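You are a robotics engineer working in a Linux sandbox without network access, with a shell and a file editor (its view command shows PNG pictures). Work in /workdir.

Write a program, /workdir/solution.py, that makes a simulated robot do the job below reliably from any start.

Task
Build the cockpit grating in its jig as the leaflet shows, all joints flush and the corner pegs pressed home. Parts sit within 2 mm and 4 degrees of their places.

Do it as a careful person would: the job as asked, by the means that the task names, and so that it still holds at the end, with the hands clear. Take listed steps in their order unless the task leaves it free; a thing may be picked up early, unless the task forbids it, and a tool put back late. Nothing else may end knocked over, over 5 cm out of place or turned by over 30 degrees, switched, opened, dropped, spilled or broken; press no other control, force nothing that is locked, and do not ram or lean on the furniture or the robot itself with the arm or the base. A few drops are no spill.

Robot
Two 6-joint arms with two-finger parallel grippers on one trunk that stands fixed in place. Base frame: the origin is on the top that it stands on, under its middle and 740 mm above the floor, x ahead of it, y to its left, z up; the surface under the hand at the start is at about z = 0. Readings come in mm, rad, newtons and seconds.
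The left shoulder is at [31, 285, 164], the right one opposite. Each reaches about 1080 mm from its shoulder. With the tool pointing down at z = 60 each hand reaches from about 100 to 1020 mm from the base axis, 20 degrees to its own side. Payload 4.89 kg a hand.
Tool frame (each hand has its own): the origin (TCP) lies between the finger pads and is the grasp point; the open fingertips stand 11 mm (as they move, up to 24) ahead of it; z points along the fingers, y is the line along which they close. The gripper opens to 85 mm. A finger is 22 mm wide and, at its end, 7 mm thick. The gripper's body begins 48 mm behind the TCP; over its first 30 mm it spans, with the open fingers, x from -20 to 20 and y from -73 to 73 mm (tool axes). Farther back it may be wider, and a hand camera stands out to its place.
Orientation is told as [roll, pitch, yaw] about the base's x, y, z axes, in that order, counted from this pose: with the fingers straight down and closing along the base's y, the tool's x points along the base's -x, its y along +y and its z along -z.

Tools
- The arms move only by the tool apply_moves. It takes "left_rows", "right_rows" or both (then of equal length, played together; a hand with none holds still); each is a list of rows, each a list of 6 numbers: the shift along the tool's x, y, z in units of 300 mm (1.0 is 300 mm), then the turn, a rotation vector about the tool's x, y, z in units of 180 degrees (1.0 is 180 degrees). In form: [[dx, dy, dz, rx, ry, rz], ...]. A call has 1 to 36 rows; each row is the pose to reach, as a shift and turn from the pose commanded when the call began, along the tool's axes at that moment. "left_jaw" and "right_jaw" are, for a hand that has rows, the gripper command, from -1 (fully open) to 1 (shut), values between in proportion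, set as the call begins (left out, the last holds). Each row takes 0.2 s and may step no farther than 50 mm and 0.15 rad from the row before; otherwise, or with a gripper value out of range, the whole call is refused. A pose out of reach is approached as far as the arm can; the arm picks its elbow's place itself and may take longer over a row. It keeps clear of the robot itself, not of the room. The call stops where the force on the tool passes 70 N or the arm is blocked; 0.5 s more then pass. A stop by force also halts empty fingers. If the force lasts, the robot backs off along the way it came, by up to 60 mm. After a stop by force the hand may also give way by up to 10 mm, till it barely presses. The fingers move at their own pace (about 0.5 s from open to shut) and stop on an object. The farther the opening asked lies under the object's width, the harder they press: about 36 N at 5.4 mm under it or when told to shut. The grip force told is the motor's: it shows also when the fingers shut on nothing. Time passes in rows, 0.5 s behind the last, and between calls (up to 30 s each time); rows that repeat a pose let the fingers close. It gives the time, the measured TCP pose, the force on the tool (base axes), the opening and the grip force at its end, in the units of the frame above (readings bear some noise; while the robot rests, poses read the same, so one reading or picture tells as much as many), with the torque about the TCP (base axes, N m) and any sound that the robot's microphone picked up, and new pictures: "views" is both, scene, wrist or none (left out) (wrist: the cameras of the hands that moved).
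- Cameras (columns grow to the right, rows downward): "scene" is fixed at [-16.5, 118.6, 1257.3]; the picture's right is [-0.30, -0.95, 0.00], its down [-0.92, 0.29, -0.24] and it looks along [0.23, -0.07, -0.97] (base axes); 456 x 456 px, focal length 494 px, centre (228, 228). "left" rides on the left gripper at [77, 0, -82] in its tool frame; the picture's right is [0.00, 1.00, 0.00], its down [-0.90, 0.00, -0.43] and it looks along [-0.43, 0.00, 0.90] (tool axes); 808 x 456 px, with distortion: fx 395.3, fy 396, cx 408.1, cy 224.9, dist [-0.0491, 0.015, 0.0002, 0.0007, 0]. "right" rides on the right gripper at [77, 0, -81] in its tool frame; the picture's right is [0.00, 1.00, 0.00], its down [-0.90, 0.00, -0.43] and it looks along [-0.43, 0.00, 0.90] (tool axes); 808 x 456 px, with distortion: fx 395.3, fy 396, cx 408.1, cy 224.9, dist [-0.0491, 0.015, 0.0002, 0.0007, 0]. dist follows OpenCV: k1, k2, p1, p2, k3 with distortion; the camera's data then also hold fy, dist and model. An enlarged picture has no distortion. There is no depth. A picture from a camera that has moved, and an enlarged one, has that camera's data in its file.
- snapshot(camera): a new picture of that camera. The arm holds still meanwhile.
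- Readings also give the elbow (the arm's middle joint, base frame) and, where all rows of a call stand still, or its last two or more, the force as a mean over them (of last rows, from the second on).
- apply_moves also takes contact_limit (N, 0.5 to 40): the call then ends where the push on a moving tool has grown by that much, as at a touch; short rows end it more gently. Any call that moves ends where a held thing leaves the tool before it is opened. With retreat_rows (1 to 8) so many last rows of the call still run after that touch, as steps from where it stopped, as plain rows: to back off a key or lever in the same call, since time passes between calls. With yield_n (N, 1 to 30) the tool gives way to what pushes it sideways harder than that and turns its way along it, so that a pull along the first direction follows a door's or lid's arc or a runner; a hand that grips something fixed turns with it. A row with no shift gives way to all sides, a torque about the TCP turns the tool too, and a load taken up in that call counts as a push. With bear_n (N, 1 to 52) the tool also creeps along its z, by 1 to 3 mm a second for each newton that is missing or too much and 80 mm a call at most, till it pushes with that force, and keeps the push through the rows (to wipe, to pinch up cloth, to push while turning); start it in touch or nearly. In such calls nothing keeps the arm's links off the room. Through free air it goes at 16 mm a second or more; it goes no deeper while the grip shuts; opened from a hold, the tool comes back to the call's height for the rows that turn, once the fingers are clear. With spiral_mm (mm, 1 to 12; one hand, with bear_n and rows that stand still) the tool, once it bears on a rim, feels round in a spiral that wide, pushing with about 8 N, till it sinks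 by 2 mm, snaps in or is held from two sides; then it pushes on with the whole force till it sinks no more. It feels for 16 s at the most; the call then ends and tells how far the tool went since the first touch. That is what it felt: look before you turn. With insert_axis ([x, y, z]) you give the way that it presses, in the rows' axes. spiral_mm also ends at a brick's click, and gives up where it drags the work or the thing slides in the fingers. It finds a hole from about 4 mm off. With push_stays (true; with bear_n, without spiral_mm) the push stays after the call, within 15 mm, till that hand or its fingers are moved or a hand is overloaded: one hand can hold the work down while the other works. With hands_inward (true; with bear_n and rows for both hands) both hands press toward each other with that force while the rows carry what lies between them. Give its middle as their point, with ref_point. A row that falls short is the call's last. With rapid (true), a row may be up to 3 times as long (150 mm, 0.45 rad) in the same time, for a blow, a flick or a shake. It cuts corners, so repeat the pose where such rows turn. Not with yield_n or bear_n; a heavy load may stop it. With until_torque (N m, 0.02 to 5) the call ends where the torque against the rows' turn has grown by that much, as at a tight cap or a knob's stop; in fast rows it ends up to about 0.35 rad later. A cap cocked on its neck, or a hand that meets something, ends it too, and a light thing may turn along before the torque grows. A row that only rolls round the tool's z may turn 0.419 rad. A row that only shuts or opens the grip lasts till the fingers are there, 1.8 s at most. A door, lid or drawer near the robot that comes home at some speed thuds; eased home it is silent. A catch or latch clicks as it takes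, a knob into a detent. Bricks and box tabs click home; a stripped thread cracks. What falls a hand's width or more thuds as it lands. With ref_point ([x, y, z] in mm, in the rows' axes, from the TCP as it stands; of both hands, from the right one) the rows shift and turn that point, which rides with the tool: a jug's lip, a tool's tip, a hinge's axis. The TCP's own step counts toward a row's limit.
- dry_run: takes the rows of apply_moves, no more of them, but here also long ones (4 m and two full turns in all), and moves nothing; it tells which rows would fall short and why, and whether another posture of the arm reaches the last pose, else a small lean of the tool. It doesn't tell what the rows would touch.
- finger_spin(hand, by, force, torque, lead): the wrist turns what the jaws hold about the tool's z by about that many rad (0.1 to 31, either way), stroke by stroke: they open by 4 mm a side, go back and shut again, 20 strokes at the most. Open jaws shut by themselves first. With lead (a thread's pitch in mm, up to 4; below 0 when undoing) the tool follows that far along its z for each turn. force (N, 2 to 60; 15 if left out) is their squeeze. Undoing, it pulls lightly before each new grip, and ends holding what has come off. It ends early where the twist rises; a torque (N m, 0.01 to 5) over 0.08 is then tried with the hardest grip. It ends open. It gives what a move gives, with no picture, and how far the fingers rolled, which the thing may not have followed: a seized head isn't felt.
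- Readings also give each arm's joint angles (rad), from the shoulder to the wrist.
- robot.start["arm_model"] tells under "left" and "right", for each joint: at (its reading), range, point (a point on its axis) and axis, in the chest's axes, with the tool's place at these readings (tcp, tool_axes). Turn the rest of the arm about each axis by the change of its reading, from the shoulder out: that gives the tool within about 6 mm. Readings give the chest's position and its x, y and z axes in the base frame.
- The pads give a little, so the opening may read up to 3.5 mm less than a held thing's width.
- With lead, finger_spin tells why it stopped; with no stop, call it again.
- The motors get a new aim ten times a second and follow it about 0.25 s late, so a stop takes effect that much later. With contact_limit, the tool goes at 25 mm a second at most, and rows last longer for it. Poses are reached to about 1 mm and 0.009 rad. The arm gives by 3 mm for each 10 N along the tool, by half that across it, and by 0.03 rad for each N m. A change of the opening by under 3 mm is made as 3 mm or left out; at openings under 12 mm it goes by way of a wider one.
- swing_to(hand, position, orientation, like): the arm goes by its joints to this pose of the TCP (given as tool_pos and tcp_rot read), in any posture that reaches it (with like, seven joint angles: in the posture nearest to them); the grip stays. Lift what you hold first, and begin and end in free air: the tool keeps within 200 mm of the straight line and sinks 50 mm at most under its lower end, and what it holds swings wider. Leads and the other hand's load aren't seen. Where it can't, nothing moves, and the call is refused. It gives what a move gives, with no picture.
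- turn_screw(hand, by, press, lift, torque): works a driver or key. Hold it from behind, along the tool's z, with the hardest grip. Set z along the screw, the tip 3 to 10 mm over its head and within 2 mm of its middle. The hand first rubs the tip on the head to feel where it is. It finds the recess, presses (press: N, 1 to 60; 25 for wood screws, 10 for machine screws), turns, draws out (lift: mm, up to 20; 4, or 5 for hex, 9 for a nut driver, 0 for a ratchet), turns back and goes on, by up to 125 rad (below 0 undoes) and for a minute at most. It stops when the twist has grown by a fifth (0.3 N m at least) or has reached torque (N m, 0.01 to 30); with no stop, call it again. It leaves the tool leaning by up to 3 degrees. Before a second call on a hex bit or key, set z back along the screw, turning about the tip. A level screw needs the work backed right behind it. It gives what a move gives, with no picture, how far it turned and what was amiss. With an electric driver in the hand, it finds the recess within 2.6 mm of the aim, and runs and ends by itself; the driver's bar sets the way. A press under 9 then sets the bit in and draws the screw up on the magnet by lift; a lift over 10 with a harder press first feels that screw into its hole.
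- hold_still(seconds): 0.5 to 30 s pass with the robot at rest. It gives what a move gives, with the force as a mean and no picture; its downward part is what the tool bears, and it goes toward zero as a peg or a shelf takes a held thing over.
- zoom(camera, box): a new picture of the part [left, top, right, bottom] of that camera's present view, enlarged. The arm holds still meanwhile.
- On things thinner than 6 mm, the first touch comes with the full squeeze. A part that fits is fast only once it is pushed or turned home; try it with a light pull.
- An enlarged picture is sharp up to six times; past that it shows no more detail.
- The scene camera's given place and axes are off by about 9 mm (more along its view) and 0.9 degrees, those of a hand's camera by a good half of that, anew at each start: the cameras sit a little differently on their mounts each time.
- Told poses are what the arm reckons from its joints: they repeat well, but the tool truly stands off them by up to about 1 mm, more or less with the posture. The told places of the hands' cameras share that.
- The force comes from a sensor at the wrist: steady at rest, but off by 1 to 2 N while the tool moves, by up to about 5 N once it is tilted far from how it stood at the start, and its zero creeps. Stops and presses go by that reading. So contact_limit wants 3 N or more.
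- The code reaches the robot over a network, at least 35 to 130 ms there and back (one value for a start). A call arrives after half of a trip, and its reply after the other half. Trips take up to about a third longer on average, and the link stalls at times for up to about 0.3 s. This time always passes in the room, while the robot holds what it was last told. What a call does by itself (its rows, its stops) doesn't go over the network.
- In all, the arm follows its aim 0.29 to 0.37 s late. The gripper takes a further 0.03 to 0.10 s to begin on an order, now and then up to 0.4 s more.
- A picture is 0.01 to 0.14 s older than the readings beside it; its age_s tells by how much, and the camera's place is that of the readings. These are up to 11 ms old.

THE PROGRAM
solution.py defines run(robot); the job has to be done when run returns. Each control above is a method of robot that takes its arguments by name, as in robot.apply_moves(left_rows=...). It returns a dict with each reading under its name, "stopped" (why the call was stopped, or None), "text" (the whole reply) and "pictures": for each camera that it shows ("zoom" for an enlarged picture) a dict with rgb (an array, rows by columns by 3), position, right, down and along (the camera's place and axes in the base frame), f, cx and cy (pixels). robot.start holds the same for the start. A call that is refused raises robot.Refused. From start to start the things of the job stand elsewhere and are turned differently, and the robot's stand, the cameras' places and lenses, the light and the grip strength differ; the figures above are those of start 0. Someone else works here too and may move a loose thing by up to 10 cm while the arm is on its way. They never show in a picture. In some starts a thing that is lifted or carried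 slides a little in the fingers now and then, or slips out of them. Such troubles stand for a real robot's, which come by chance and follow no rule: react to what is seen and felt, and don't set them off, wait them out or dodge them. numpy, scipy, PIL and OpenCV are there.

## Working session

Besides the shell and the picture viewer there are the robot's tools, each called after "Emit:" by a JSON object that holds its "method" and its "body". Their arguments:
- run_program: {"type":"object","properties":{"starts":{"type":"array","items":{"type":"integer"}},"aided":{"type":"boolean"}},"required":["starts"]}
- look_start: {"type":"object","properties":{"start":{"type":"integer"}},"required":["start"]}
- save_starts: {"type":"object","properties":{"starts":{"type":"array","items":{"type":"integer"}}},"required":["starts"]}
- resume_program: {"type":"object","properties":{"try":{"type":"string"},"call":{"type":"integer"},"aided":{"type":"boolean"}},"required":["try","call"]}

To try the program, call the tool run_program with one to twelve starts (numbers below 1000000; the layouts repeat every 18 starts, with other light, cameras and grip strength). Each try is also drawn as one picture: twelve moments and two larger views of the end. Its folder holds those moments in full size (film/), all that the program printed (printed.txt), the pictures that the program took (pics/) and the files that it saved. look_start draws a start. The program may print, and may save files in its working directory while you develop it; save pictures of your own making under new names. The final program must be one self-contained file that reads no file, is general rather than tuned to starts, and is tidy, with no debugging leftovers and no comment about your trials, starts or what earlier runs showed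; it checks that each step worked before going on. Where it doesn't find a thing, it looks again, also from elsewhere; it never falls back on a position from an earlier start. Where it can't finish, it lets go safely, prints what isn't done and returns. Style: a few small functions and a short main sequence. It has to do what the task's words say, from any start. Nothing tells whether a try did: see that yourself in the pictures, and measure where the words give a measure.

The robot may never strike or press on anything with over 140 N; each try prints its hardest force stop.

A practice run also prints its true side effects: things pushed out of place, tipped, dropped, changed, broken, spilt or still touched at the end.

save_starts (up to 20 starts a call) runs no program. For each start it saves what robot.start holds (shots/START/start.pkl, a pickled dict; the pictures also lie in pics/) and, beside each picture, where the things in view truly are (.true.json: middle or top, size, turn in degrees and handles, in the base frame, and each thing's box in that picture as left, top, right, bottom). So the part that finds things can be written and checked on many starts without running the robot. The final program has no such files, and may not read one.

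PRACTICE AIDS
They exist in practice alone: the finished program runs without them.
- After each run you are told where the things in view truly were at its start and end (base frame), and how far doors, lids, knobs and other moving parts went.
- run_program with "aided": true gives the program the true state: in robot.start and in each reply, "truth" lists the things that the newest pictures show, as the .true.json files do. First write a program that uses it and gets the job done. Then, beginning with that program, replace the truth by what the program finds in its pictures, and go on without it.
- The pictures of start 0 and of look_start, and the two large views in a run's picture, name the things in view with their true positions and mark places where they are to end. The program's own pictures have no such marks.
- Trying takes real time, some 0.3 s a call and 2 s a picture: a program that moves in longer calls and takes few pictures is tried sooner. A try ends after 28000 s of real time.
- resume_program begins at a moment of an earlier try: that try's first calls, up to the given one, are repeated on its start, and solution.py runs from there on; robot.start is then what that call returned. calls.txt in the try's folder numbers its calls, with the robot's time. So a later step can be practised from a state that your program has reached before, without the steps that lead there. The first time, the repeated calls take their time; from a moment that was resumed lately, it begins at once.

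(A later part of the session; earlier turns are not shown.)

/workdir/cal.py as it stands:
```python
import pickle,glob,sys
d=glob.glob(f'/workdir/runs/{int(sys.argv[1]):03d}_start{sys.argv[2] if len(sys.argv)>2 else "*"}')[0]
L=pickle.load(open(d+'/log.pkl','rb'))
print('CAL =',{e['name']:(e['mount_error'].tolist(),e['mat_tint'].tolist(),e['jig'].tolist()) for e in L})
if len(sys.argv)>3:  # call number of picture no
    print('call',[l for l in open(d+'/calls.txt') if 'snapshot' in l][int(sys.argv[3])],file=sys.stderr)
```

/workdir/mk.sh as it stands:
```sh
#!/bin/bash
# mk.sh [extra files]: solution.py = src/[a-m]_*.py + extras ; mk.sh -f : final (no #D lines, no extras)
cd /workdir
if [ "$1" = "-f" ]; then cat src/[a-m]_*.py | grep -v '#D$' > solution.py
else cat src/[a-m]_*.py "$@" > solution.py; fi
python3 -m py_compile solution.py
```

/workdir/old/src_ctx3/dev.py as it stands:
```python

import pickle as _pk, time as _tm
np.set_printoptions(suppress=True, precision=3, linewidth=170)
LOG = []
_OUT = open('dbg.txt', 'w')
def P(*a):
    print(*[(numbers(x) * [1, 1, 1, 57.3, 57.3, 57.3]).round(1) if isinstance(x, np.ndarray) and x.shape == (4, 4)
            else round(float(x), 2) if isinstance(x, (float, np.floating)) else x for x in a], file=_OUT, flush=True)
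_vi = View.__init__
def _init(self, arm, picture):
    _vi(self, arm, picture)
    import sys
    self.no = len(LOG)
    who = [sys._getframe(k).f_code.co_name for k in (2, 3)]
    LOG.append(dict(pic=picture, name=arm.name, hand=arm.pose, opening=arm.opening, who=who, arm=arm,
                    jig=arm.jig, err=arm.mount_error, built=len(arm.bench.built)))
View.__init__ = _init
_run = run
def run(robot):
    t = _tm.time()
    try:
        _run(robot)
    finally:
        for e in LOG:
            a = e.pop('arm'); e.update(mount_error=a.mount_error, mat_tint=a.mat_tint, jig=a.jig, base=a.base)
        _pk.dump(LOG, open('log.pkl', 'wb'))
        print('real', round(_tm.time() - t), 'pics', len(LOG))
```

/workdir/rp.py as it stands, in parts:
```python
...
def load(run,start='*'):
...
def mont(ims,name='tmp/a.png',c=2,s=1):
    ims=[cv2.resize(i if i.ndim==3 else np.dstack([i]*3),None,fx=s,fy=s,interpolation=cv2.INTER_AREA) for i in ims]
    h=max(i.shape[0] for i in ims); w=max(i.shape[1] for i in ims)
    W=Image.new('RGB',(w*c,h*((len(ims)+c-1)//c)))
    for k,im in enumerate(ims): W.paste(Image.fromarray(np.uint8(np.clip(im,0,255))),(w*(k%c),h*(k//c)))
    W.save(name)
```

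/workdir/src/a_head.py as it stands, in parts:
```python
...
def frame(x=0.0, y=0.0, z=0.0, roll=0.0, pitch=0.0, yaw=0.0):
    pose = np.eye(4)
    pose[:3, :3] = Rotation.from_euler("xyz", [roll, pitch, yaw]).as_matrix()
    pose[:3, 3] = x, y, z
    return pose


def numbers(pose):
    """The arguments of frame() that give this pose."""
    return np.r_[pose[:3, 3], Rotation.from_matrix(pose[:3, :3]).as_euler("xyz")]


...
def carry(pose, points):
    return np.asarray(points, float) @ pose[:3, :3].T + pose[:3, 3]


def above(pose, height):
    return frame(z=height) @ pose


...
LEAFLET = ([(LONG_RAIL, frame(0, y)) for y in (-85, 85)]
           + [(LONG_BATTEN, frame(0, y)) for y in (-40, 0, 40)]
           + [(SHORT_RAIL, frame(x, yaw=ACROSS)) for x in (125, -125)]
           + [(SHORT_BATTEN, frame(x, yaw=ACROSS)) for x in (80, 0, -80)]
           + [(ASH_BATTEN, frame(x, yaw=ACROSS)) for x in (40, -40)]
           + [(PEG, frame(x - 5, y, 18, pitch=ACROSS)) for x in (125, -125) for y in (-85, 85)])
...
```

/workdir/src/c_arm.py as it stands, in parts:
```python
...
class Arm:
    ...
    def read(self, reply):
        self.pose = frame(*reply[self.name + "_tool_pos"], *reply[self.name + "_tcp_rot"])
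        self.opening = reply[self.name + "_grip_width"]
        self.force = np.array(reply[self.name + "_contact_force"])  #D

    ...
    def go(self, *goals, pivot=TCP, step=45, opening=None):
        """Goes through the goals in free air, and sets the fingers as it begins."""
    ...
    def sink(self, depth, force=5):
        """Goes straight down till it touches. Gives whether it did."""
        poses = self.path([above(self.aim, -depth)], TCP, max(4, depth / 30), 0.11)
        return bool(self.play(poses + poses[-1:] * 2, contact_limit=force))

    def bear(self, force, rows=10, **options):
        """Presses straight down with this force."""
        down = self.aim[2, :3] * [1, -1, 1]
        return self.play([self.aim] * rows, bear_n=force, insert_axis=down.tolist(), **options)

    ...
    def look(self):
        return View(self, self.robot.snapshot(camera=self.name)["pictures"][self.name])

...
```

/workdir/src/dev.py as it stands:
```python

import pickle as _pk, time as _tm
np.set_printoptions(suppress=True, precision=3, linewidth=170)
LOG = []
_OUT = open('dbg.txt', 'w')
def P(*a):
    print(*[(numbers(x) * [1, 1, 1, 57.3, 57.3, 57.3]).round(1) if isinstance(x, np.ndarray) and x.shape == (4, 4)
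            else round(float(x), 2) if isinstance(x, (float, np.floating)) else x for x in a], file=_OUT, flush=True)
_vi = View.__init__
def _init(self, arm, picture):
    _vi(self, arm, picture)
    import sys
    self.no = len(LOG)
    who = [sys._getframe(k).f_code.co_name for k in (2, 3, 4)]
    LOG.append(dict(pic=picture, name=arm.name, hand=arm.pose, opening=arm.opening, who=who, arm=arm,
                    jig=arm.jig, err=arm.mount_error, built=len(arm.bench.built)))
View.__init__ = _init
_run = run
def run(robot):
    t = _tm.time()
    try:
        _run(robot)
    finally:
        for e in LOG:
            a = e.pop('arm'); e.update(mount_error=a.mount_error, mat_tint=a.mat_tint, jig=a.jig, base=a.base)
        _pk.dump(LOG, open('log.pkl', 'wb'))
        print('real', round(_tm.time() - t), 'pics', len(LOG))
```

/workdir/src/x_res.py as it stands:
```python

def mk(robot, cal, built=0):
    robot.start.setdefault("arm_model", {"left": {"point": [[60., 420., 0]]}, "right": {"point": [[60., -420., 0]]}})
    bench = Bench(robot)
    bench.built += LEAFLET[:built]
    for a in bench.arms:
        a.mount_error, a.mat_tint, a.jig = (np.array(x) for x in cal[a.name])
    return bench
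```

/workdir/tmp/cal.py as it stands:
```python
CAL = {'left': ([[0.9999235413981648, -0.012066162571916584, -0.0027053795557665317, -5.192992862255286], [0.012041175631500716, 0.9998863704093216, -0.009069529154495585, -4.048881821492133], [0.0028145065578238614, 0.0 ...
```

View /workdir/tmp/a.png

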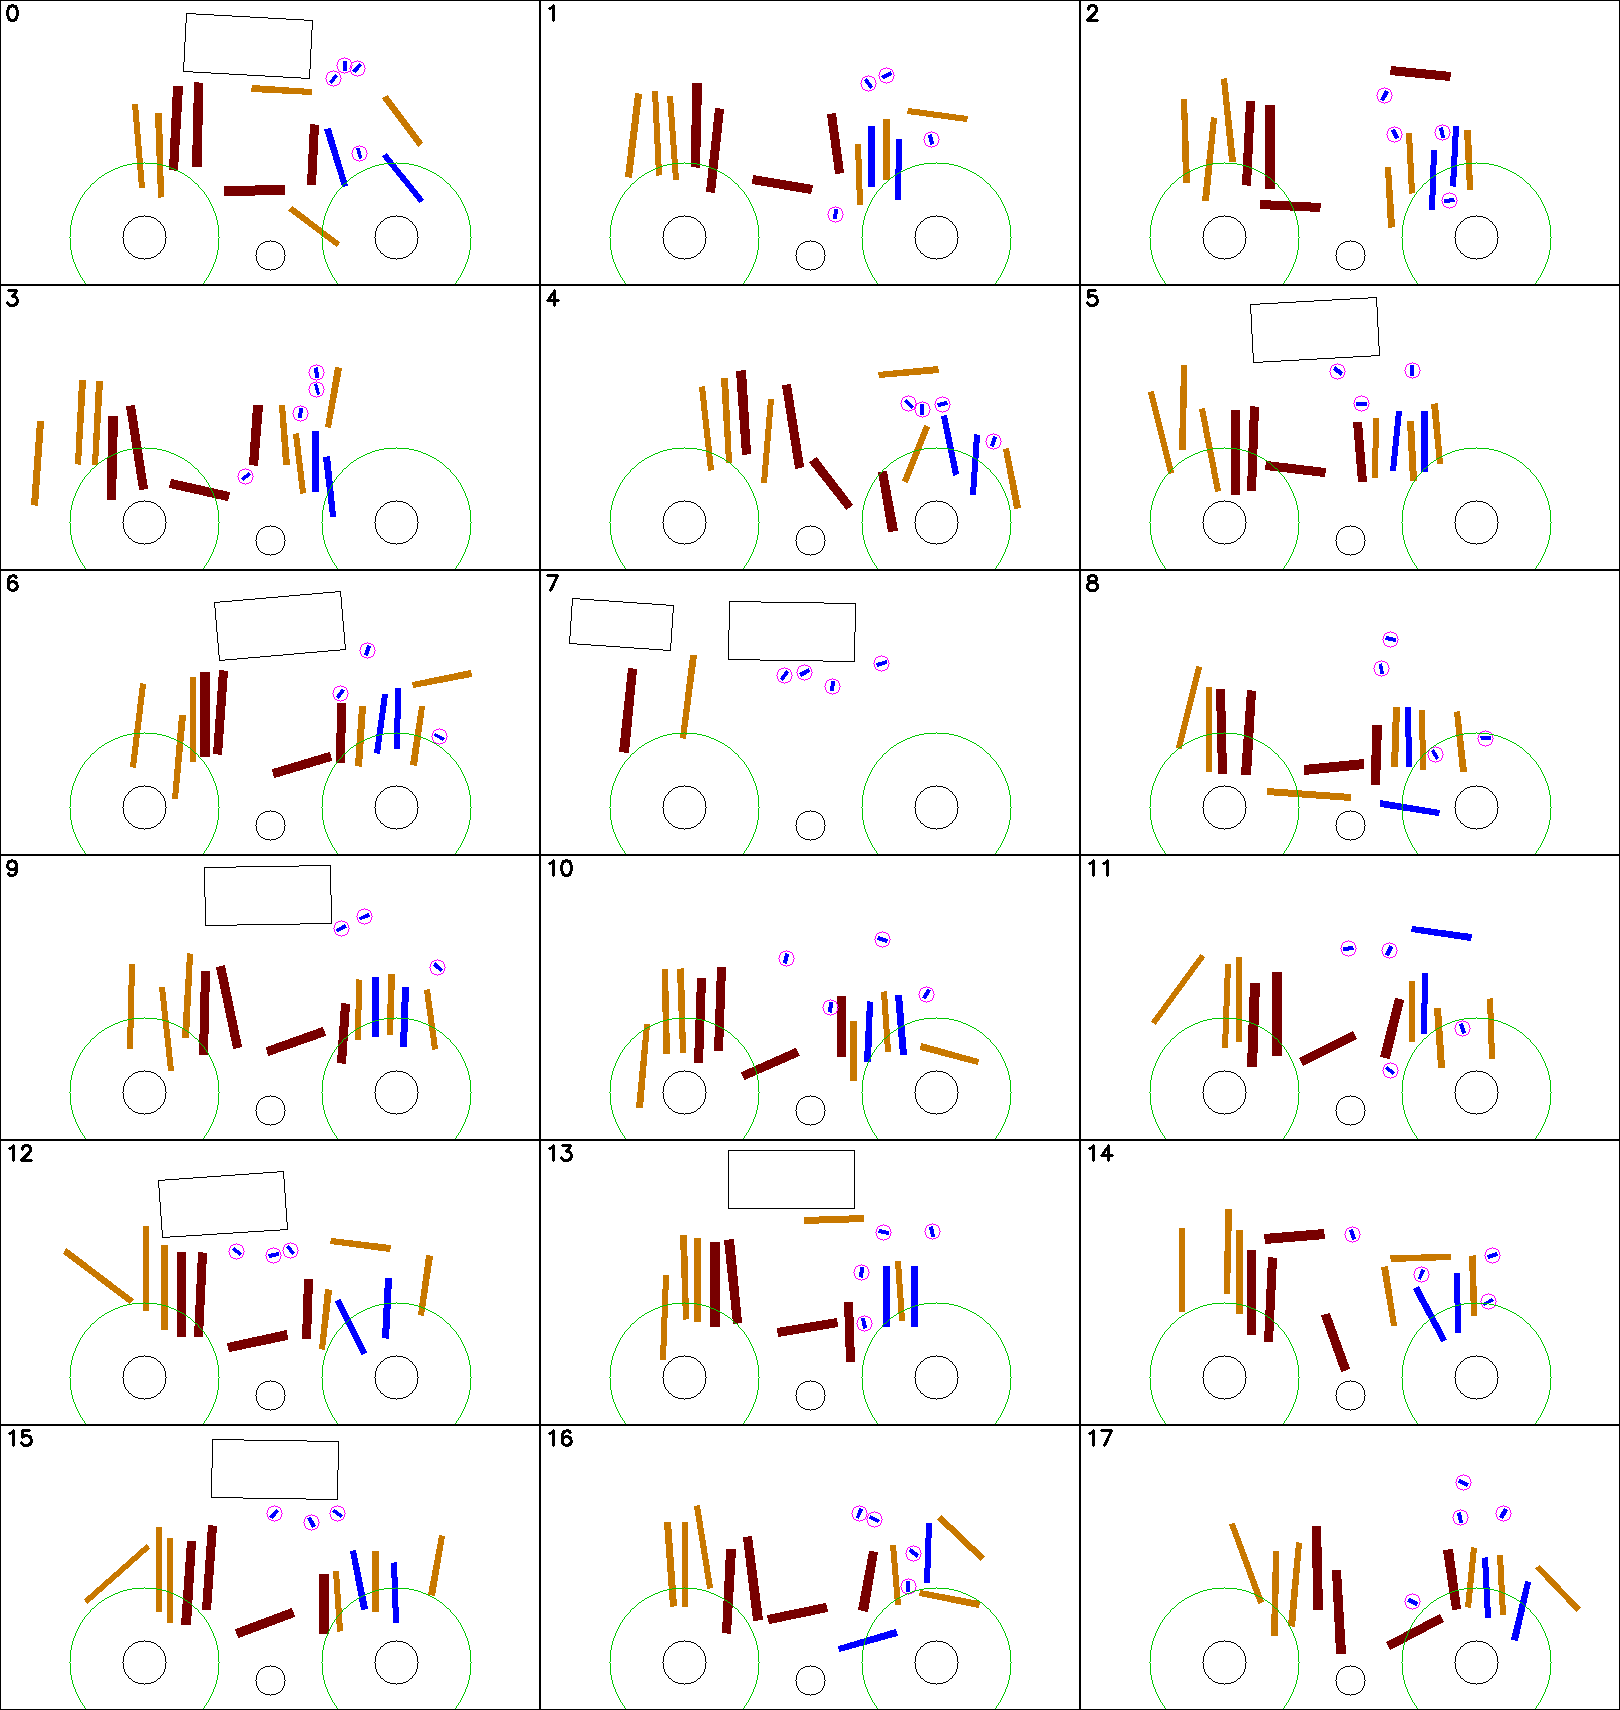

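```bash
cd /workdir && cat tmp/x.py; cat runs/034_start8/dbg.txt; grep -h -A9 "^corner" runs/033_start{8,9,10}/dbg.txt | grep -h "stuck\|above" | head -40; sed -n 785,803p runs/033_start8/calls.txt | cut -c1-220
```

```text
def run(robot):
    robot.start.update(robot.hold_still(seconds=0.5)) if 'left_tool_pos' not in robot.start else None
    bench = mk(robot, CAL, 15)
    R = bench.arms[1]
    P(R.pose, R.opening, R.force, robot.start['text'][-200:])
    R.look()
    R.go(opening=18); P(R.pose, R.opening, R.force); R.look()
    R.go(above(R.aim, 45)); P(R.pose, R.opening, R.force); R.look()
    top = frame(*carry(R.jig @ LEAFLET[15][1], [-16,0,5]) + [0,0,24.1], yaw=numbers(R.aim)[5])
    R.go(above(top, 22), opening=0); P(R.pose, R.opening, R.force, R.text[-100:]); R.look()
[259.5  -2.5  54.2   0.7  68.6  90.5] 10.1 [ 1.  -2.  14.8] elbow: [198.9, -151.9, 464.3]
right joints allow a turn about the tool's z of: [3.142, -2.793]
chest position: [0.1, -0.0, 163.9]
chest axes: [[1.0, 0.0, 0.0001], [0.0, 1.0, 0.0], [-0.0001, 0.0, 1.0]]
[259.5  -2.4  54.3   0.6  68.7  90.4] 18.5 [ 0.9 -0.2 -0.5]
[259.6  -1.9  99.5   0.6  68.6  90.5] 18.8 [ 1.7 -0.4 -1.2]
[260.8 -25.4  95.8  -0.1   0.1  90.3] 0.0 [-0.4  0.3 -0.2] ]
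chest position: [0.1, -0.0, 163.9]
chest axes: [[1.0, 0.0, 0.0], [0.0, 1.0, 0.0], [0.0, 0.0, 1.0]]
 above [ 0.239  0.205 21.26 ]
 stuck [0.339 0.305 4.26 ] [ 1.   0.4 12.4]
 above [ 0.581  0.152 20.693]
 stuck [0.181 0.252 3.593] [-2.4  1.3 11.4]
 above [-0.469  0.5   21.318]
 stuck [-0.369  0.2    5.618] [-2.6  0.  13.7]
785 1462.2 s apply_moves
786 1464.5 s apply_moves
787 1466.1 s apply_moves
788 1467.4 s apply_moves
789 1472.9 s apply_moves
790 1475.7 s apply_moves
791 1477.0 s apply_moves
792 1477.1 s snapshot
793 1478.5 s apply_moves
794 1479.8 s apply_moves
795 1481.2 s apply_moves
796 1482.5 s apply_moves
797 1485.2 s apply_moves
798 1487.9 s apply_moves
799 1490.3 s apply_moves
800 1491.8 s apply_moves
801 1493.1 s apply_moves
802 1496.5 s apply_moves
803 1499.2 s apply_moves
```

```bash
cd /workdir && for r in 033_start8 033_start9 033_start10 030_start7 030_start9; do echo == $r; awk '/^corner/{p=1} p' runs/$r/dbg.txt | grep "^corner\|stuck\|above\|press\|bear\|TROUBLE\|inhand\|grip" | cut -c1-130; done | head -190
```

```text
== 033_start8
corner peg [120. -85.]
 grip 10.1 [-0.8 -1.2  2.6]
TROUBLE the left arm was held up: out of reach 67 ['time: 923.7\n', 'time: 897.2\n']
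 grip 10.1 [-0.6 -1.6  1.7]
TROUBLE the left arm was held up: out of reach 70 ['time: 992.2\n', 'time: 967.6\n']
 grip 31.9 [-0.4  0.8  0. ]
 grip 10.1 [-0.7 -1.   0.9]
 inhand [ 3.9  0.3  0.5 -0.  -0.2  0.1] 0.69 False 13 84
 above [-0.276  0.421 21.546]
 stuck [0.024 0.821 0.746] [-1.   3.6  9.3]
 press 4.83
  bear -1.17 [-3.1  2.9 31.5] True
corner peg [120.  85.]
TROUBLE the fingers find no room beside it 88 ['time: 1239.5', 'time: 1223.6']
 grip 10.1 [-0.3 -0.8 -0.1]
 inhand [ 0.2  0.1  0.4 -0.  -0.3 -0. ] 0.63 False 13 91
 above [ 0.447  0.12  20.77 ]
 stuck [ 0.347 -0.08   4.27 ] [-2.1  0.4 11.9]
 press 3.93
  bear -1.37 [-2.2  1.7 30.5] True
corner peg [-130.  -85.]
 grip 10.1 [-0.3  0.6  0.2]
 inhand [ 0.8 -1.2  0.3  0.  -0.3 -0.1] 0.6 False 15 95
 above [ 0.239  0.205 21.26 ]
 stuck [0.339 0.305 4.26 ] [ 1.   0.4 12.4]
 press 4.41
  bear -1.09 [-5.  -3.  31.7] True
corner peg [-130.   85.]
 grip 10.1 [-0.8 -0.2  0.7]
 inhand [-1.3 -1.2  0.4  0.  -0.4 -0.1] 0.7 False 14 101
 above [-0.144 -0.222 20.611]
 stuck [0.256 0.178 5.811] [ 1.  -2.  14.8]
 press -5.99
TROUBLE proud -5.99
TROUBLE the fingers find no room beside it 127 ['time: 1720.2', 'time: 1743.0']
TROUBLE neither arm reaches it 152 ['time: 1943.2', 'time: 1971.0']
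TROUBLE neither arm reaches it 163 ['time: 2063.3', 'time: 2088.7']
TROUBLE neither arm reaches it 174 ['time: 2176.6', 'time: 2201.2']
TROUBLE neither arm reaches it 185 ['time: 2291.3', 'time: 2317.6']
TROUBLE neither arm reaches it 196 ['time: 2406.3', 'time: 2431.5']
TROUBLE neither arm reaches it 207 ['time: 2520.7', 'time: 2546.1']
TROUBLE neither arm reaches it 218 ['time: 2637.7', 'time: 2665.3']
TROUBLE neither arm reaches it 229 ['time: 2756.9', 'time: 2782.2']
TROUBLE neither arm reaches it 240 ['time: 2872.8', 'time: 2896.5']
TROUBLE neither arm reaches it 251 ['time: 2987.9', 'time: 3014.1']
== 033_start9
corner peg [120. -85.]
 grip 10.0 [ 0.  -0.4  0.2]
 inhand [ 0.6  0.2  0.2 -0.  -0.1 -0.1] 0.67 False 12 71
 above [ 0.581  0.152 20.693]
 stuck [0.181 0.252 3.593] [-2.4  1.3 11.4]
TROUBLE the right arm was held up: out of reach 72 ['time: 800.3\n', 'time: 1031.0']
TROUBLE the right arm was held up: out of reach 72 ['time: 800.3\n', 'time: 1031.9']
 press 4.69
  bear -1.51 [-1.6  1.2 32.2] True
corner peg [120.  85.]
 grip 10.0 [-1.6  0.9  2.6]
 grip 10.0 [ 1.5 -0.2  1. ]
 inhand [ 0.6 -0.6 -0.1  0.   0.1 -0.2] 0.58 False 12 87
 above [-0.389 -0.17  21.19 ]
 stuck [ 0.011 -0.27   4.39 ] [ 4.3  2.  10.5]
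 press 6.39
  bear -1.51 [-2.6  1.7 30.7] True
corner peg [-130.  -85.]
 grip 10.0 [-1.  -0.1  0.6]
 inhand [ 0.4  1.1  0.5 -0.  -0.4  0.2] 0.72 False 15 94
 above [ 0.047  0.229 20.973]
 stuck [0.347 0.529 4.573] [-4.  -0.3 12. ]
 press 5.5
  bear -2.0 [-4.1  1.5 32.5] True
corner peg [-130.   85.]
TROUBLE the fingers find no room beside it 100 ['time: 1433.9', 'time: 1457.7']
 grip 10.0 [-0.9 -0.7  0.3]
 inhand [ 0.3  1.   0.4 -0.  -0.3  0.1] 0.69 False 14 116
 above [-0.061  0.008 20.672]
 stuck [0.039 0.608 4.372] [-3.  -0.2 10.6]
 press 6.4
  bear -2.1 [-3.7 -1.1 32.9] True
== 033_start10
corner peg [120. -85.]
 grip 32.0 [-0.6  1.3  1.2]
 grip 9.6 [-0.6  0.9  0.4]
 grip 10.0 [-1.1 -1.5  2.6]
 inhand [-1.   1.1  0.1 -0.  -0.1  0.1] 0.69 False 15 100
 above [-0.01  -0.351 21.059]
 stuck [ 0.39  -0.351  5.559] [ 3.8  0.6 11.4]
 press 6.96
  bear -1.24 [-1.4  1.6 31.2] True
corner peg [120.  85.]
 grip 10.0 [-1.3 -0.9  2.8]
 inhand [-0.8  0.6  0.1 -0.  -0.1 -0.1] 0.69 False 14 104
 above [ 0.211  0.447 20.883]
 stuck [ 0.111 -0.053  5.183] [ 4.3 -0.5 15.6]
 press 5.86
  bear -1.44 [-2.9  1.2 31.4] True
corner peg [-130.  -85.]
 grip 10.0 [-0.8 -0.5  2.7]
 inhand [-1.7  0.9 -0.1 -0.  -0.  -0.1] 0.72 False 14 109
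 above [-0.292 -0.24  21.092]
 stuck [ 0.408 -0.74   5.692] [ 7.2 -1.4 11.6]
 press 5.51
  bear -1.19 [-2.8  0.4 31.2] True
corner peg [-130.   85.]
 grip 10.0 [-0.3  1.7  1.4]
 inhand [-1.2  0.5  0.4 -0.  -0.4  0.1] 0.71 False 13 113
 above [-0.469  0.5   21.318]
 stuck [-0.369  0.2    5.618] [-2.6  0.  13.7]
 press 7.31
  bear -1.19 [-1.8 -2.8 32.7] True
== 030_start7
corner peg [120. -85.]
 grip 10.1 [0.8 0.6 0.4]
 inhand [-1.   0.1 -0.1 -0.   0.  -0.1] 0.69 False 13 85
 above [ 0.003  0.314 20.821]
 stuck [ 0.203 -0.286  6.521] [-3.  -4.9  9.3]
 press 5.95
  bear -1.65 [-1.6 -0.5 32.8] True
corner peg [120.  85.]
 grip 10.1 [ 2.2  0.3 -0.2]
 inhand [-1.7  0.4 -0.1 -0.   0.  -0.1] 0.53 False 10 89
 above [ 0.009 -0.361 20.98 ]
 stuck [ 0.009 -0.761  7.48 ] [-3.5 -4.2  7.9]
 press 6.35
  bear -1.95 [-1.5  1.  30.4] True
corner peg [-130.  -85.]
TROUBLE the fingers find no room beside it 93 ['time: 1055.5', 'time: 1075.8']
TROUBLE the fingers find no room beside it 96 ['time: 1055.5', 'time: 1090.7']
 grip 10.1 [0.2 0.1 0. ]
 grip 10.1 [0.6 1.1 1.1]
TROUBLE the right arm was held up: stopped in row 15 (right hand): the held thing left the tool; the commanded pose is now the mea
 grip 10.1 [0.4 0.7 0.7]
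 inhand [ 0.8  1.1  0.3 -0.  -0.3 -0. ] 0.64 False 15 113
 above [-0.565 -0.181 21.452]
 stuck [-0.265  0.419  3.052] [ 0.5 -1.8 13.6]
 press 4.18
  bear -1.42 [-5.  -3.  31.5] True
corner peg [-130.   85.]
 grip 10.1 [ 0.4 -0.1  0.5]
 inhand [ 0.8  1.1  0.6 -0.  -0.5  0.1] 0.48 False 15 117
 above [ 0.106 -0.419 20.959]
 stuck [-0.194 -0.019  3.559] [ 1.  -1.5 12.1]
 press 4.68
  bear -1.02 [-1.4 -2.  31.2] True
== 030_start9
corner peg [120. -85.]
 grip 10.0 [0.1 0.1 0.2]
 inhand [ 0.9  0.5  0.3 -0.  -0.2 -0. ] 0.69 False 12 70
 above [ 0.034 -0.57  21.605]
 stuck [ 0.234 -0.57   3.205] [-3.   1.1 13.2]
TROUBLE the right arm was held up: out of reach 71 ['time: 628.2\n', 'time: 861.0\n']
TROUBLE neither arm reaches it 82 ['time: 914.7\n', 'time: 935.9\n']
TROUBLE neither arm reaches it 93 ['time: 989.0\n', 'time: 1008.3']
TROUBLE neither arm reaches it 104 ['time: 1061.2', 'time: 1080.2']
TROUBLE neither arm reaches it 115 ['time: 1135.5', 'time: 1156.4']
TROUBLE neither arm reaches it 126 ['time: 1209.5', 'time: 1228.8']
TROUBLE neither arm reaches it 137 ['time: 1281.8', 'time: 1300.8']
TROUBLE neither arm reaches it 148 ['time: 1357.6', 'time: 1380.3']
TROUBLE neither arm reaches it 159 ['time: 1433.7', 'time: 1452.9']
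TROUBLE neither arm reaches it 170 ['time: 1506.2', 'time: 1525.1']
TROUBLE neither arm reaches it 181 ['time: 1581.8', 'time: 1602.8']
TROUBLE neither arm reaches it 192 ['time: 1655.9', 'time: 1675.2']
```

```bash
cd /workdir && python3 cal.py 33 8 > tmp/cal.py && cat > tmp/x.py <<'E'
def run(robot):
    robot.start.update(robot.hold_still(seconds=0.5)) if 'left_tool_pos' not in robot.start else None
    bench = mk(robot, CAL, 15)
    R = bench.arms[1]
    P(R.pose, R.opening, R.force)
    r = robot.hold_still(seconds=0.5); R.read(r); P(R.pose, R.force, r['right_moment'])
    for k in range(2):
        R.go(above(R.aim, 1.0)); r = robot.hold_still(seconds=0.5); R.read(r); P(R.pose, R.force, r['right_moment'])
    R.look()
    R.go(opening=18); P(R.pose, R.opening, R.force); R.look()
    R.go(above(R.aim, 45)); P(R.pose, R.opening, R.force); R.look()
E
./mk.sh src/x_res.py tmp/cal.py tmp/x.py src/dev.py
```

```text
(no output)
```

Emit:
{"method": "resume_program", "body": {"try": "runs/033_start8", "call": 798}}

```text
start 8: the program ran to its end; ended at 1499 s after 11 calls; force stops 0; side effects: none; picture: runs/035_start8/film.png
truly, at the start (base frame, mm): long frame rail middle [309.0, 339.0, 10.0], turned -4.0 degrees; long frame rail middle [313.0, 430.0, 10.0], turned 1.0 degrees; long batten middle [103.0, 139.0, 10.0], turned 86.0 degrees; long batten middle [320.0, 471.0, 10.0], turned 0.0 degrees; long batten middle [394.0, 539.0, 10.0], turned -14.0 degrees; short frame rail middle [195.0, 55.0, 10.0], turned -84.0 degrees; short frame rail middle [235.0, -86.0, 10.0], turned -1.0 degrees; short batten middle [295.0, -150.0, 10.0], turned -2.0 degrees; ash batten middle [295.0, -193.0, 10.0], turned 1.0 degrees; short batten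 middle [285.0, -240.0, 10.0], turned 1.0 degrees; ash batten middle [58.0, -198.0, 10.0], turned 81.0 degrees; short batten middle [279.0, -366.0, 10.0], turned 6.0 degrees; corner peg middle [621.0, -134.0, 5.0], turned -13.0 degrees; corner peg middle [237.0, -282.0, 5.0], turned 121.0 degrees; corner peg middle [291.0, -451.0, 5.0], turned -178.0 degrees; corner peg middle [523.0, -103.0, 5.0], turned 101.0 degrees
truly, at the end (base frame, mm): long frame rail middle [430.0, 100.0, 25.0], turned -90.0 degrees; long frame rail middle [260.0, 100.0, 25.0], turned -90.0 degrees; long batten middle [385.0, 100.0, 25.0], turned 90.0 degrees; long batten middle [345.0, 100.0, 25.0], turned -90.0 degrees; short frame rail middle [345.0, -25.0, 25.0], turned 0.0 degrees; short frame rail middle [345.0, 225.0, 25.0], turned 0.0 degrees; short batten middle [345.0, 100.0, 25.0], turned 0.0 degrees; ash batten middle [345.0, 140.0, 25.0], turned 0.0 degrees; short batten middle [345.0, 20.0, 25.0], turned 0.0 degrees; ash batten middle [345.0, 60.0, 25.0], turned -180.0 degrees; short batten middle [345.0, 180.0, 25.0], turned 0.0 degrees; corner peg middle [430.0, -25.0, 33.0], turned 87.0 degrees; corner peg middle [260.0, -25.0, 41.0], turned 91.0 degrees; leaflet middle [636.0, 171.0, 133.0], turned -78.0 degrees
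real 11 pics 3
```

```bash
cd /workdir && cat runs/035_start8/dbg.txt; python3 -c "
from rp import *
V=load(35,8)
mont([v.rgb for v in V],c=2)"
```

```text
[259.5  -2.5  54.2   0.7  68.6  90.5] 10.1 [ 1.  -2.  14.8]
[259.5  -2.5  54.2   0.7  68.6  90.5] [ 0.8 -2.2 14.5] [-0.1, -0.02, -0.2]
[259.5  -2.5  54.2   0.7  68.6  90.5] [ 1.3 -1.6 11.4] [-0.07, 0.0, -0.25]
[259.6  -2.5  54.2   0.8  68.6  90.7] [ 1.3 -1.3  8. ] [-0.07, 0.02, -0.22]
[259.6  -2.4  54.4   1.1  68.6  90.9] 18.8 [ 1.7  0.2 -0.3]
[259.5  -2.7 100.2   1.1  68.6  90.9] 18.8 [ 1.6 -0.7 -1.3]
```

View /workdir/tmp/a.png

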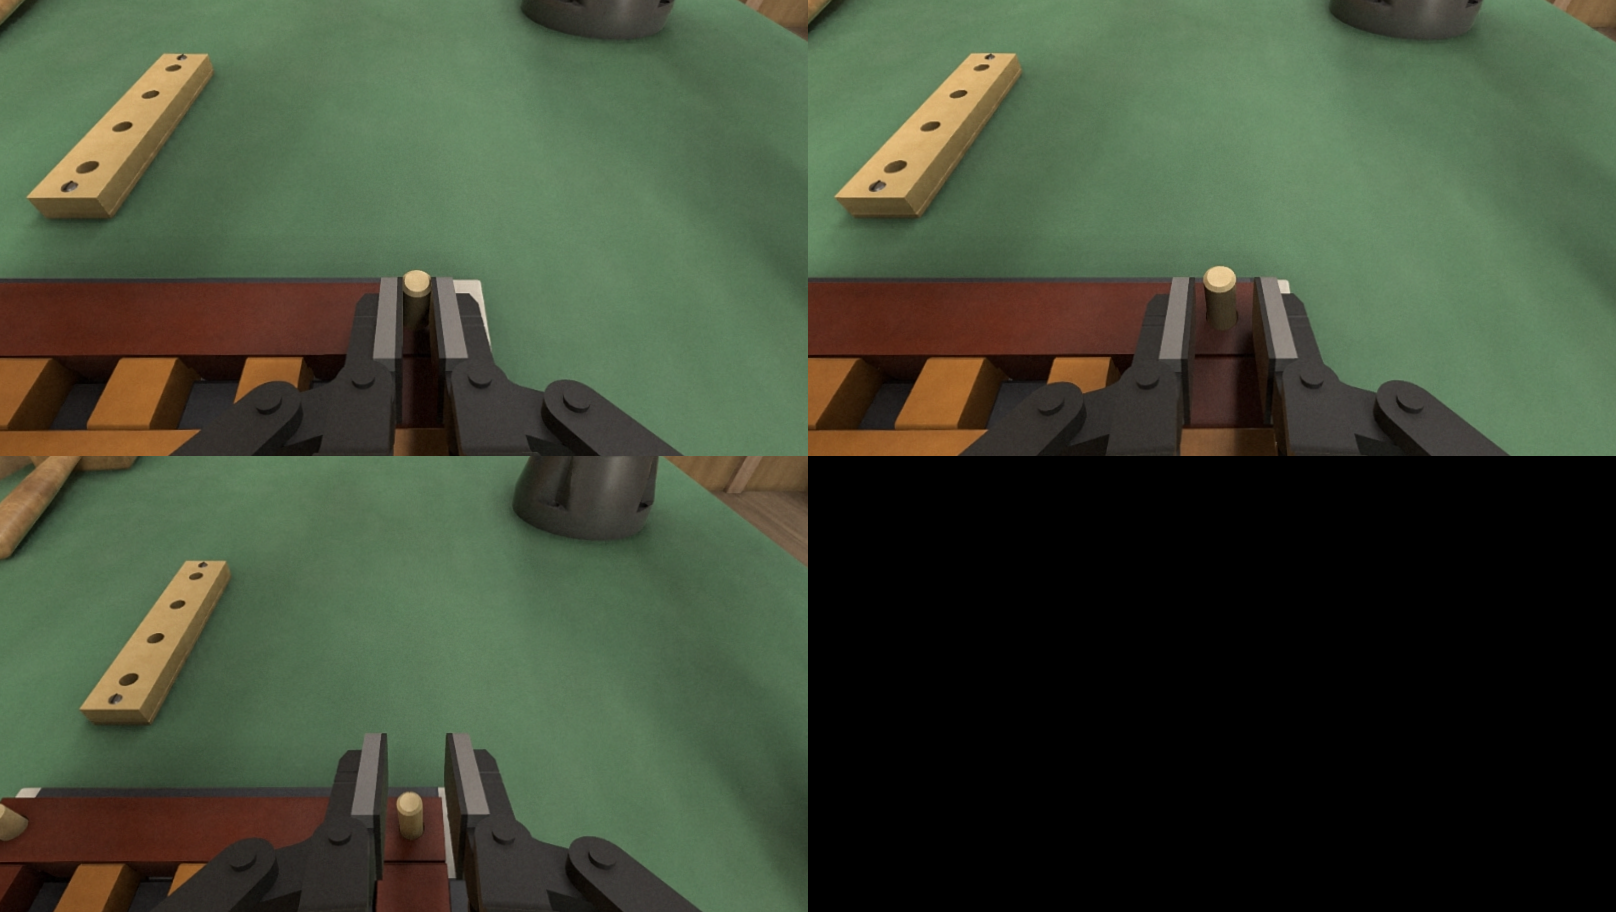

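```bash
cd /workdir && cat > tmp/x.py <<'E'
def run(robot):
    robot.start.update(robot.hold_still(seconds=0.5)) if 'left_tool_pos' not in robot.start else None
    bench = mk(robot, CAL, 15)
    R = bench.arms[1]
    P(R.pose, R.opening, R.force)
    R.go(above(R.aim, 4.0)); r = robot.hold_still(seconds=0.5); R.read(r); P(R.pose, R.force, r['right_moment'])
    R.look()
    R.go(opening=18); P(R.pose, R.opening, R.force); R.look()
    R.go(above(R.aim, 45)); P(R.pose, R.opening, R.force); R.look()
    top = frame(*carry(R.jig @ LEAFLET[15][1], [-16,0,5]) + [0,0,24.1], yaw=numbers(R.aim)[5])
    R.go(above(top, 22), opening=0)
    R.sink(28, 4); P('touch', R.pose[2,3]-top[2,3], R.force)
    for f in (10, 20, 32):
        R.bear(f); P(f, R.pose[2,3]-top[2,3], R.force, 'snap' in R.text)
    R.go(above(top, 42)); R.look()
E
./mk.sh src/x_res.py tmp/cal.py tmp/x.py src/dev.py
```

```text
(no output)
```

Emit:
{"method": "resume_program", "body": {"try": "runs/033_start8", "call": 798}}

```text
start 8: the program ran to its end; ended at 1512 s after 16 calls; force stops 0; side effects: none; picture: runs/036_start8/film.png
truly, at the start (base frame, mm): long frame rail middle [309.0, 339.0, 10.0], turned -4.0 degrees; long frame rail middle [313.0, 430.0, 10.0], turned 1.0 degrees; long batten middle [103.0, 139.0, 10.0], turned 86.0 degrees; long batten middle [320.0, 471.0, 10.0], turned 0.0 degrees; long batten middle [394.0, 539.0, 10.0], turned -14.0 degrees; short frame rail middle [195.0, 55.0, 10.0], turned -84.0 degrees; short frame rail middle [235.0, -86.0, 10.0], turned -1.0 degrees; short batten middle [295.0, -150.0, 10.0], turned -2.0 degrees; ash batten middle [295.0, -193.0, 10.0], turned 1.0 degrees; short batten middle [285.0, -240.0, 10.0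], turned 1.0 degrees; ash batten middle [58.0, -198.0, 10.0], turned 81.0 degrees; short batten middle [279.0, -366.0, 10.0], turned 6.0 degrees; corner peg middle [621.0, -134.0, 5.0], turned -13.0 degrees; corner peg middle [237.0, -282.0, 5.0], turned 121.0 degrees; corner peg middle [291.0, -451.0, 5.0], turned -178.0 degrees; corner peg middle [523.0, -103.0, 5.0], turned 101.0 degrees
truly, at the end (base frame, mm): long frame rail middle [430.0, 100.0, 25.0], turned -90.0 degrees; long frame rail middle [260.0, 100.0, 25.0], turned -90.0 degrees; long batten middle [385.0, 100.0, 25.0], turned 90.0 degrees; long batten middle [305.0, 100.0, 25.0], turned -90.0 degrees; long batten middle [345.0, 100.0, 25.0], turned -90.0 degrees; short frame rail middle [344.0, -25.0, 25.0], turned 0.0 degrees; short frame rail middle [345.0, 225.0, 25.0], turned 0.0 degrees; short batten middle [345.0, 100.0, 25.0], turned 0.0 degrees; ash batten middle [345.0, 140.0, 25.0], turned 0.0 degrees; short batten middle [345.0, 20.0, 25.0], turned 0.0 degrees; ash batten middle [345.0, 60.0, 25.0], turned -180.0 degrees; short batten middle [345.0, 180.0, 25.0], turned 0.0 degrees; corner peg middle [430.0, -25.0, 33.0], turned 87.0 degrees; corner peg middle [252.0, -35.0, 40.0], turned 141.0 degrees; leaflet middle [636.0, 171.0, 133.0], turned -78.0 degrees
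real 17 pics 4
```

```bash
cd /workdir && cat runs/036_start8/dbg.txt
```

```text
[259.5  -2.5  54.2   0.7  68.6  90.5] 10.1 [ 1.  -2.  14.8]
[259.6  -2.7  58.3  -0.1  68.6  89.8] [ 1.   0.4 -1.1] [-0.12, 0.08, -0.16]
[259.6  -2.8  58.3  -0.1  68.7  89.8] 18.8 [ 0.9  0.2 -1.1]
[259.7  -2.3 103.3  -0.1  68.6  89.8] 18.8 [ 1.5 -0.3 -1.2]
touch 10.01 [0.  0.1 0.9]
10 -5.39 [ 0.7  0.7 11.3] False
20 -6.19 [ 1.5  1.5 18. ] False
32 -6.69 [ 1.1 -1.9 33.4] False
```

```bash
cd /workdir && cat > tmp/x.py <<'E'
def run(robot):
    robot.start.update(robot.hold_still(seconds=0.5)) if 'left_tool_pos' not in robot.start else None
    bench = mk(robot, CAL, 15)
    R = bench.arms[1]
    P(R.pose, R.opening, R.force)
    R.look()
    R.bear(14, spiral_mm=3); P(R.pose, R.force, [l for l in R.text.split('\n') if not l.startswith(('left','right','chest'))])
    R.look()
    R.bear(3, rows=5); P(R.pose, R.force)
    R.look()
    R.go(opening=18); P(R.pose, R.opening, R.force); R.look()
    R.go(above(R.aim, 45)); P(R.pose, R.opening, R.force); R.look()
    top = frame(*carry(R.jig @ LEAFLET[15][1], [-16,0,5]) + [0,0,24.1], yaw=numbers(R.aim)[5])
    R.go(above(top, 22), opening=0)
    R.sink(28, 4); P('touch', R.pose[2,3]-top[2,3], R.force)
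    for f in (10, 20, 32):
        R.bear(f); P(f, R.pose[2,3]-top[2,3], R.force, 'snap' in R.text)
    R.go(above(top, 42)); R.look()
E
./mk.sh src/x_res.py tmp/cal.py tmp/x.py src/dev.py
```

```text
(no output)
```

Emit:
{"method": "resume_program", "body": {"try": "runs/033_start8", "call": 798}}

```text
start 8: the program ran to its end; ended at 1517 s after 17 calls; force stops 0; side effects: none; picture: runs/037_start8/film.png
truly, at the start (base frame, mm): long frame rail middle [309.0, 339.0, 10.0], turned -4.0 degrees; long frame rail middle [313.0, 430.0, 10.0], turned 1.0 degrees; long batten middle [103.0, 139.0, 10.0], turned 86.0 degrees; long batten middle [320.0, 471.0, 10.0], turned 0.0 degrees; long batten middle [394.0, 539.0, 10.0], turned -14.0 degrees; short frame rail middle [195.0, 55.0, 10.0], turned -84.0 degrees; short frame rail middle [235.0, -86.0, 10.0], turned -1.0 degrees; short batten middle [295.0, -150.0, 10.0], turned -2.0 degrees; ash batten middle [295.0, -193.0, 10.0], turned 1.0 degrees; short batten middle [285.0, -240.0, 10.0], turned 1.0 degrees; ash batten middle [58.0, -198.0, 10.0], turned 81.0 degrees; short batten middle [279.0, -366.0, 10.0], turned 6.0 degrees; corner peg middle [621.0, -134.0, 5.0], turned -13.0 degrees; corner peg middle [237.0, -282.0, 5.0], turned 121.0 degrees; corner peg middle [291.0, -451.0, 5.0], turned -178.0 degrees; corner peg middle [523.0, -103.0, 5.0], turned 101.0 degrees
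truly, at the end (base frame, mm): long frame rail middle [430.0, 100.0, 25.0], turned -90.0 degrees; long frame rail middle [260.0, 100.0, 25.0], turned -90.0 degrees; long batten middle [385.0, 100.0, 25.0], turned 90.0 degrees; long batten middle [305.0, 100.0, 25.0], turned -90.0 degrees; long batten middle [345.0, 100.0, 25.0], turned -90.0 degrees; short frame rail middle [346.0, -24.0, 25.0], turned 0.0 degrees; short frame rail middle [345.0, 225.0, 25.0], turned 0.0 degrees; short batten middle [345.0, 100.0, 25.0], turned 0.0 degrees; ash batten middle [345.0, 140.0, 25.0], turned 0.0 degrees; short batten middle [345.0, 20.0, 25.0], turned 0.0 degrees; ash batten middle [345.0, 60.0, 25.0], turned 180.0 degrees; short batten middle [345.0, 180.0, 25.0], turned 0.0 degrees; corner peg middle [430.0, -24.0, 33.0], turned 87.0 degrees; corner peg middle [261.0, -24.0, 33.0], turned 100.0 degrees; leaflet middle [636.0, 171.0, 133.0], turned -78.0 degrees
real 27 pics 6
```

```bash
cd /workdir && cat runs/037_start8/dbg.txt; python3 -c "
from rp import *
V=load(37,8)
mont([v.rgb[220:400,330:510] for v in V],c=3,s=2.5)"
```

```text
[259.5  -2.5  54.2   0.7  68.6  90.5] 10.1 [ 1.  -2.  14.8]
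[261.5  -0.   54.3   2.1  68.6  94.1] [-0.2 -0.7  0.5] ['time: 1495.5', 'the right tool went since the first touch: [1.9, 2.3, 0.3]', 'stopped in row 10 (right hand): it sank and bears again, or is held from two sides; the commanded pose is now the measured one']
[261.3   0.1  54.3   2.1  68.6  94. ] [ 0.5 -0.7  3.6]
[261.3   0.1  54.3   2.   68.6  94. ] 17.9 [1.6 0.1 0. ]
[261.2  -0.3  98.    2.1  68.6  94. ] 17.9 [ 1.5 -0.1 -1.3]
touch 5.71 [-1.3  0.8  0. ]
10 4.11 [-1.1  0.1 10.1] False
20 -0.69 [-4.  -3.9 19.9] True
32 -1.49 [-5.3 -3.9 32.7] False
```

View /workdir/tmp/a.png

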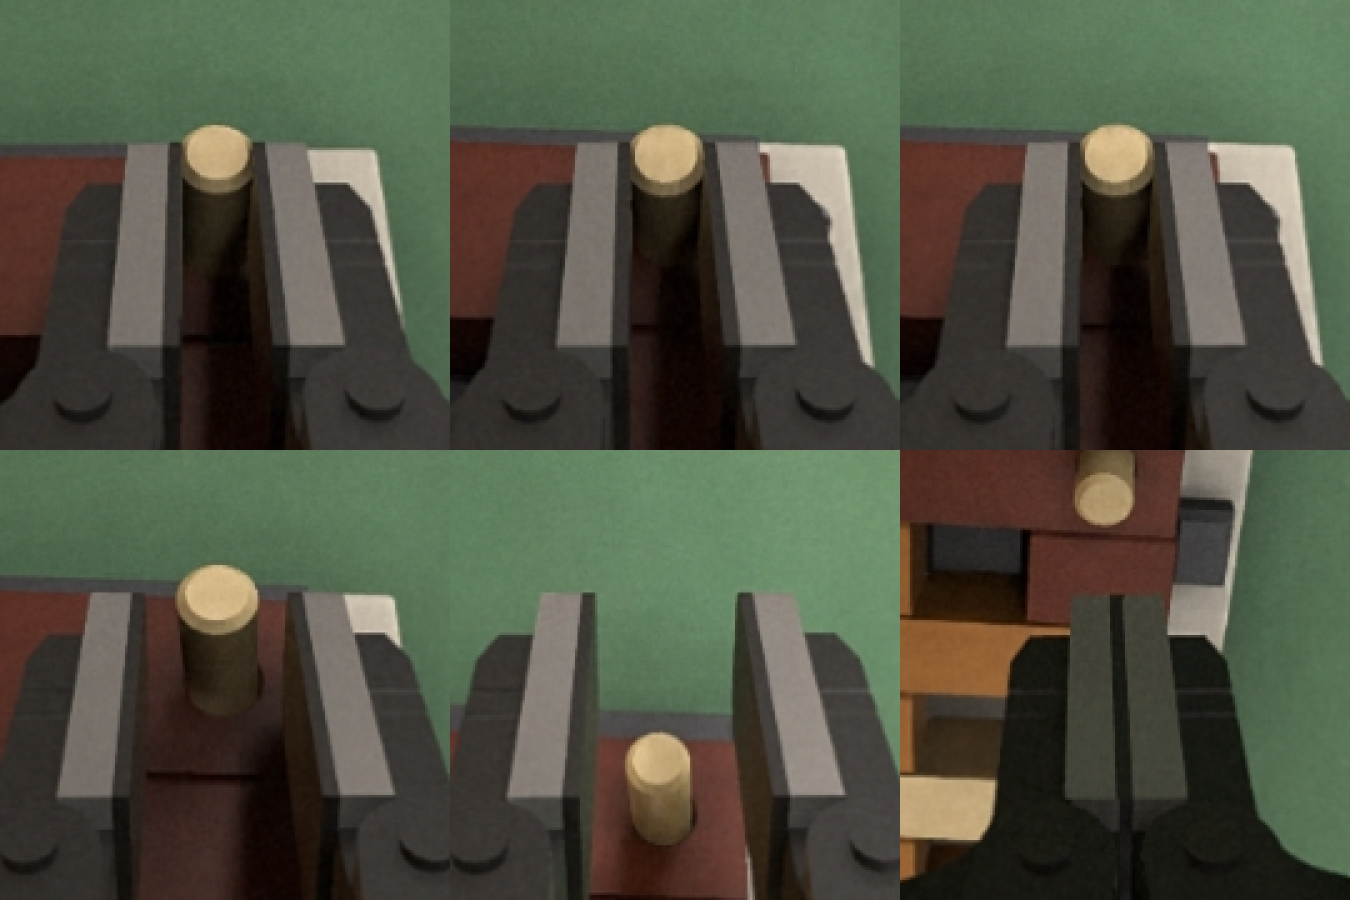

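```bash
cd /workdir && python3 - <<'E'
s=open('tmp/x.py').read()
a=s.index("    R.bear(14, spiral"); b=s.index("    R.go(opening=18)")
s=s[:a]+"    P(R.sink(4, 3)); P(R.pose, R.force, [l for l in R.text.split('\\n') if not l.startswith(('left','right','chest'))])\n    R.look()\n"+s[b:]
open('tmp/x.py','w').write(s)
E
./mk.sh src/x_res.py tmp/cal.py tmp/x.py src/dev.py
```

```text
(no output)
```

Emit:
{"method": "resume_program", "body": {"try": "runs/033_start8", "call": 798}}

```text
start 8: the program ran to its end; ended at 1510 s after 15 calls; force stops 0; side effects: none; picture: runs/038_start8/film.png
truly, at the start (base frame, mm): long frame rail middle [309.0, 339.0, 10.0], turned -4.0 degrees; long frame rail middle [313.0, 430.0, 10.0], turned 1.0 degrees; long batten middle [103.0, 139.0, 10.0], turned 86.0 degrees; long batten middle [320.0, 471.0, 10.0], turned 0.0 degrees; long batten middle [394.0, 539.0, 10.0], turned -14.0 degrees; short frame rail middle [195.0, 55.0, 10.0], turned -84.0 degrees; short frame rail middle [235.0, -86.0, 10.0], turned -1.0 degrees; short batten middle [295.0, -150.0, 10.0], turned -2.0 degrees; ash batten middle [295.0, -193.0, 10.0], turned 1.0 degrees; short batten middle [285.0, -240.0, 10.0], turned 1.0 degrees; ash batten middle [58.0, -198.0, 10.0], turned 81.0 degrees; short batten middle [279.0, -366.0, 10.0], turned 6.0 degrees; corner peg middle [621.0, -134.0, 5.0], turned -13.0 degrees; corner peg middle [237.0, -282.0, 5.0], turned 121.0 degrees; corner peg middle [291.0, -451.0, 5.0], turned -178.0 degrees; corner peg middle [523.0, -103.0, 5.0], turned 101.0 degrees
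truly, at the end (base frame, mm): long frame rail middle [430.0, 100.0, 25.0], turned -90.0 degrees; long frame rail middle [260.0, 100.0, 25.0], turned -90.0 degrees; long batten middle [385.0, 100.0, 25.0], turned 90.0 degrees; long batten middle [305.0, 100.0, 25.0], turned -90.0 degrees; long batten middle [345.0, 100.0, 25.0], turned -90.0 degrees; short frame rail middle [345.0, -25.0, 25.0], turned 0.0 degrees; short frame rail middle [345.0, 225.0, 25.0], turned 0.0 degrees; short batten middle [345.0, 100.0, 25.0], turned 0.0 degrees; ash batten middle [345.0, 140.0, 25.0], turned 0.0 degrees; short batten middle [345.0, 20.0, 25.0], turned 0.0 degrees; ash batten middle [345.0, 60.0, 25.0], turned -180.0 degrees; short batten middle [345.0, 180.0, 25.0], turned 0.0 degrees; corner peg middle [430.0, -25.0, 33.0], turned 87.0 degrees; corner peg middle [214.0, -184.0, 5.0], turned -109.0 degrees; leaflet middle [636.0, 171.0, 133.0], turned -78.0 degrees
real 15 pics 5
```

```bash
cd /workdir && cat runs/038_start8/dbg.txt
```

```text
[259.5  -2.5  54.2   0.7  68.6  90.5] 10.1 [ 1.  -2.  14.8]
True
[259.5  -2.4  54.3   0.6  68.7  90.4] [ 1.8 -0.5  0.7] ['time: 1489.1', "stopped in row 2 (right hand): the force on the tool changed by as much as was asked; the commanded pose now lies on the row's line, as far along as the tool got"]
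[259.5  -2.4  54.3   0.6  68.7  90.4] 18.8 [ 1.   0.  -0.6]
[259.6  -2.7  98.9   0.6  68.6  90.4] 18.8 [ 0.8 -0.4 -0.7]
touch -6.09 [-0.6  0.6 -0.3]
10 -14.29 [-1.6 -1.   9.4] False
20 -14.39 [-4.7 -3.1 20.1] False
32 -14.39 [-7.1 -5.7 34.2] False
```

```bash
cd /workdir && python3 -c "
from rp import *
V=load(38,8)[:3]+load(35,8)
mont([v.rgb[220:400,330:510] for v in V],c=3,s=2.5)"
```

```text
(no output)
```

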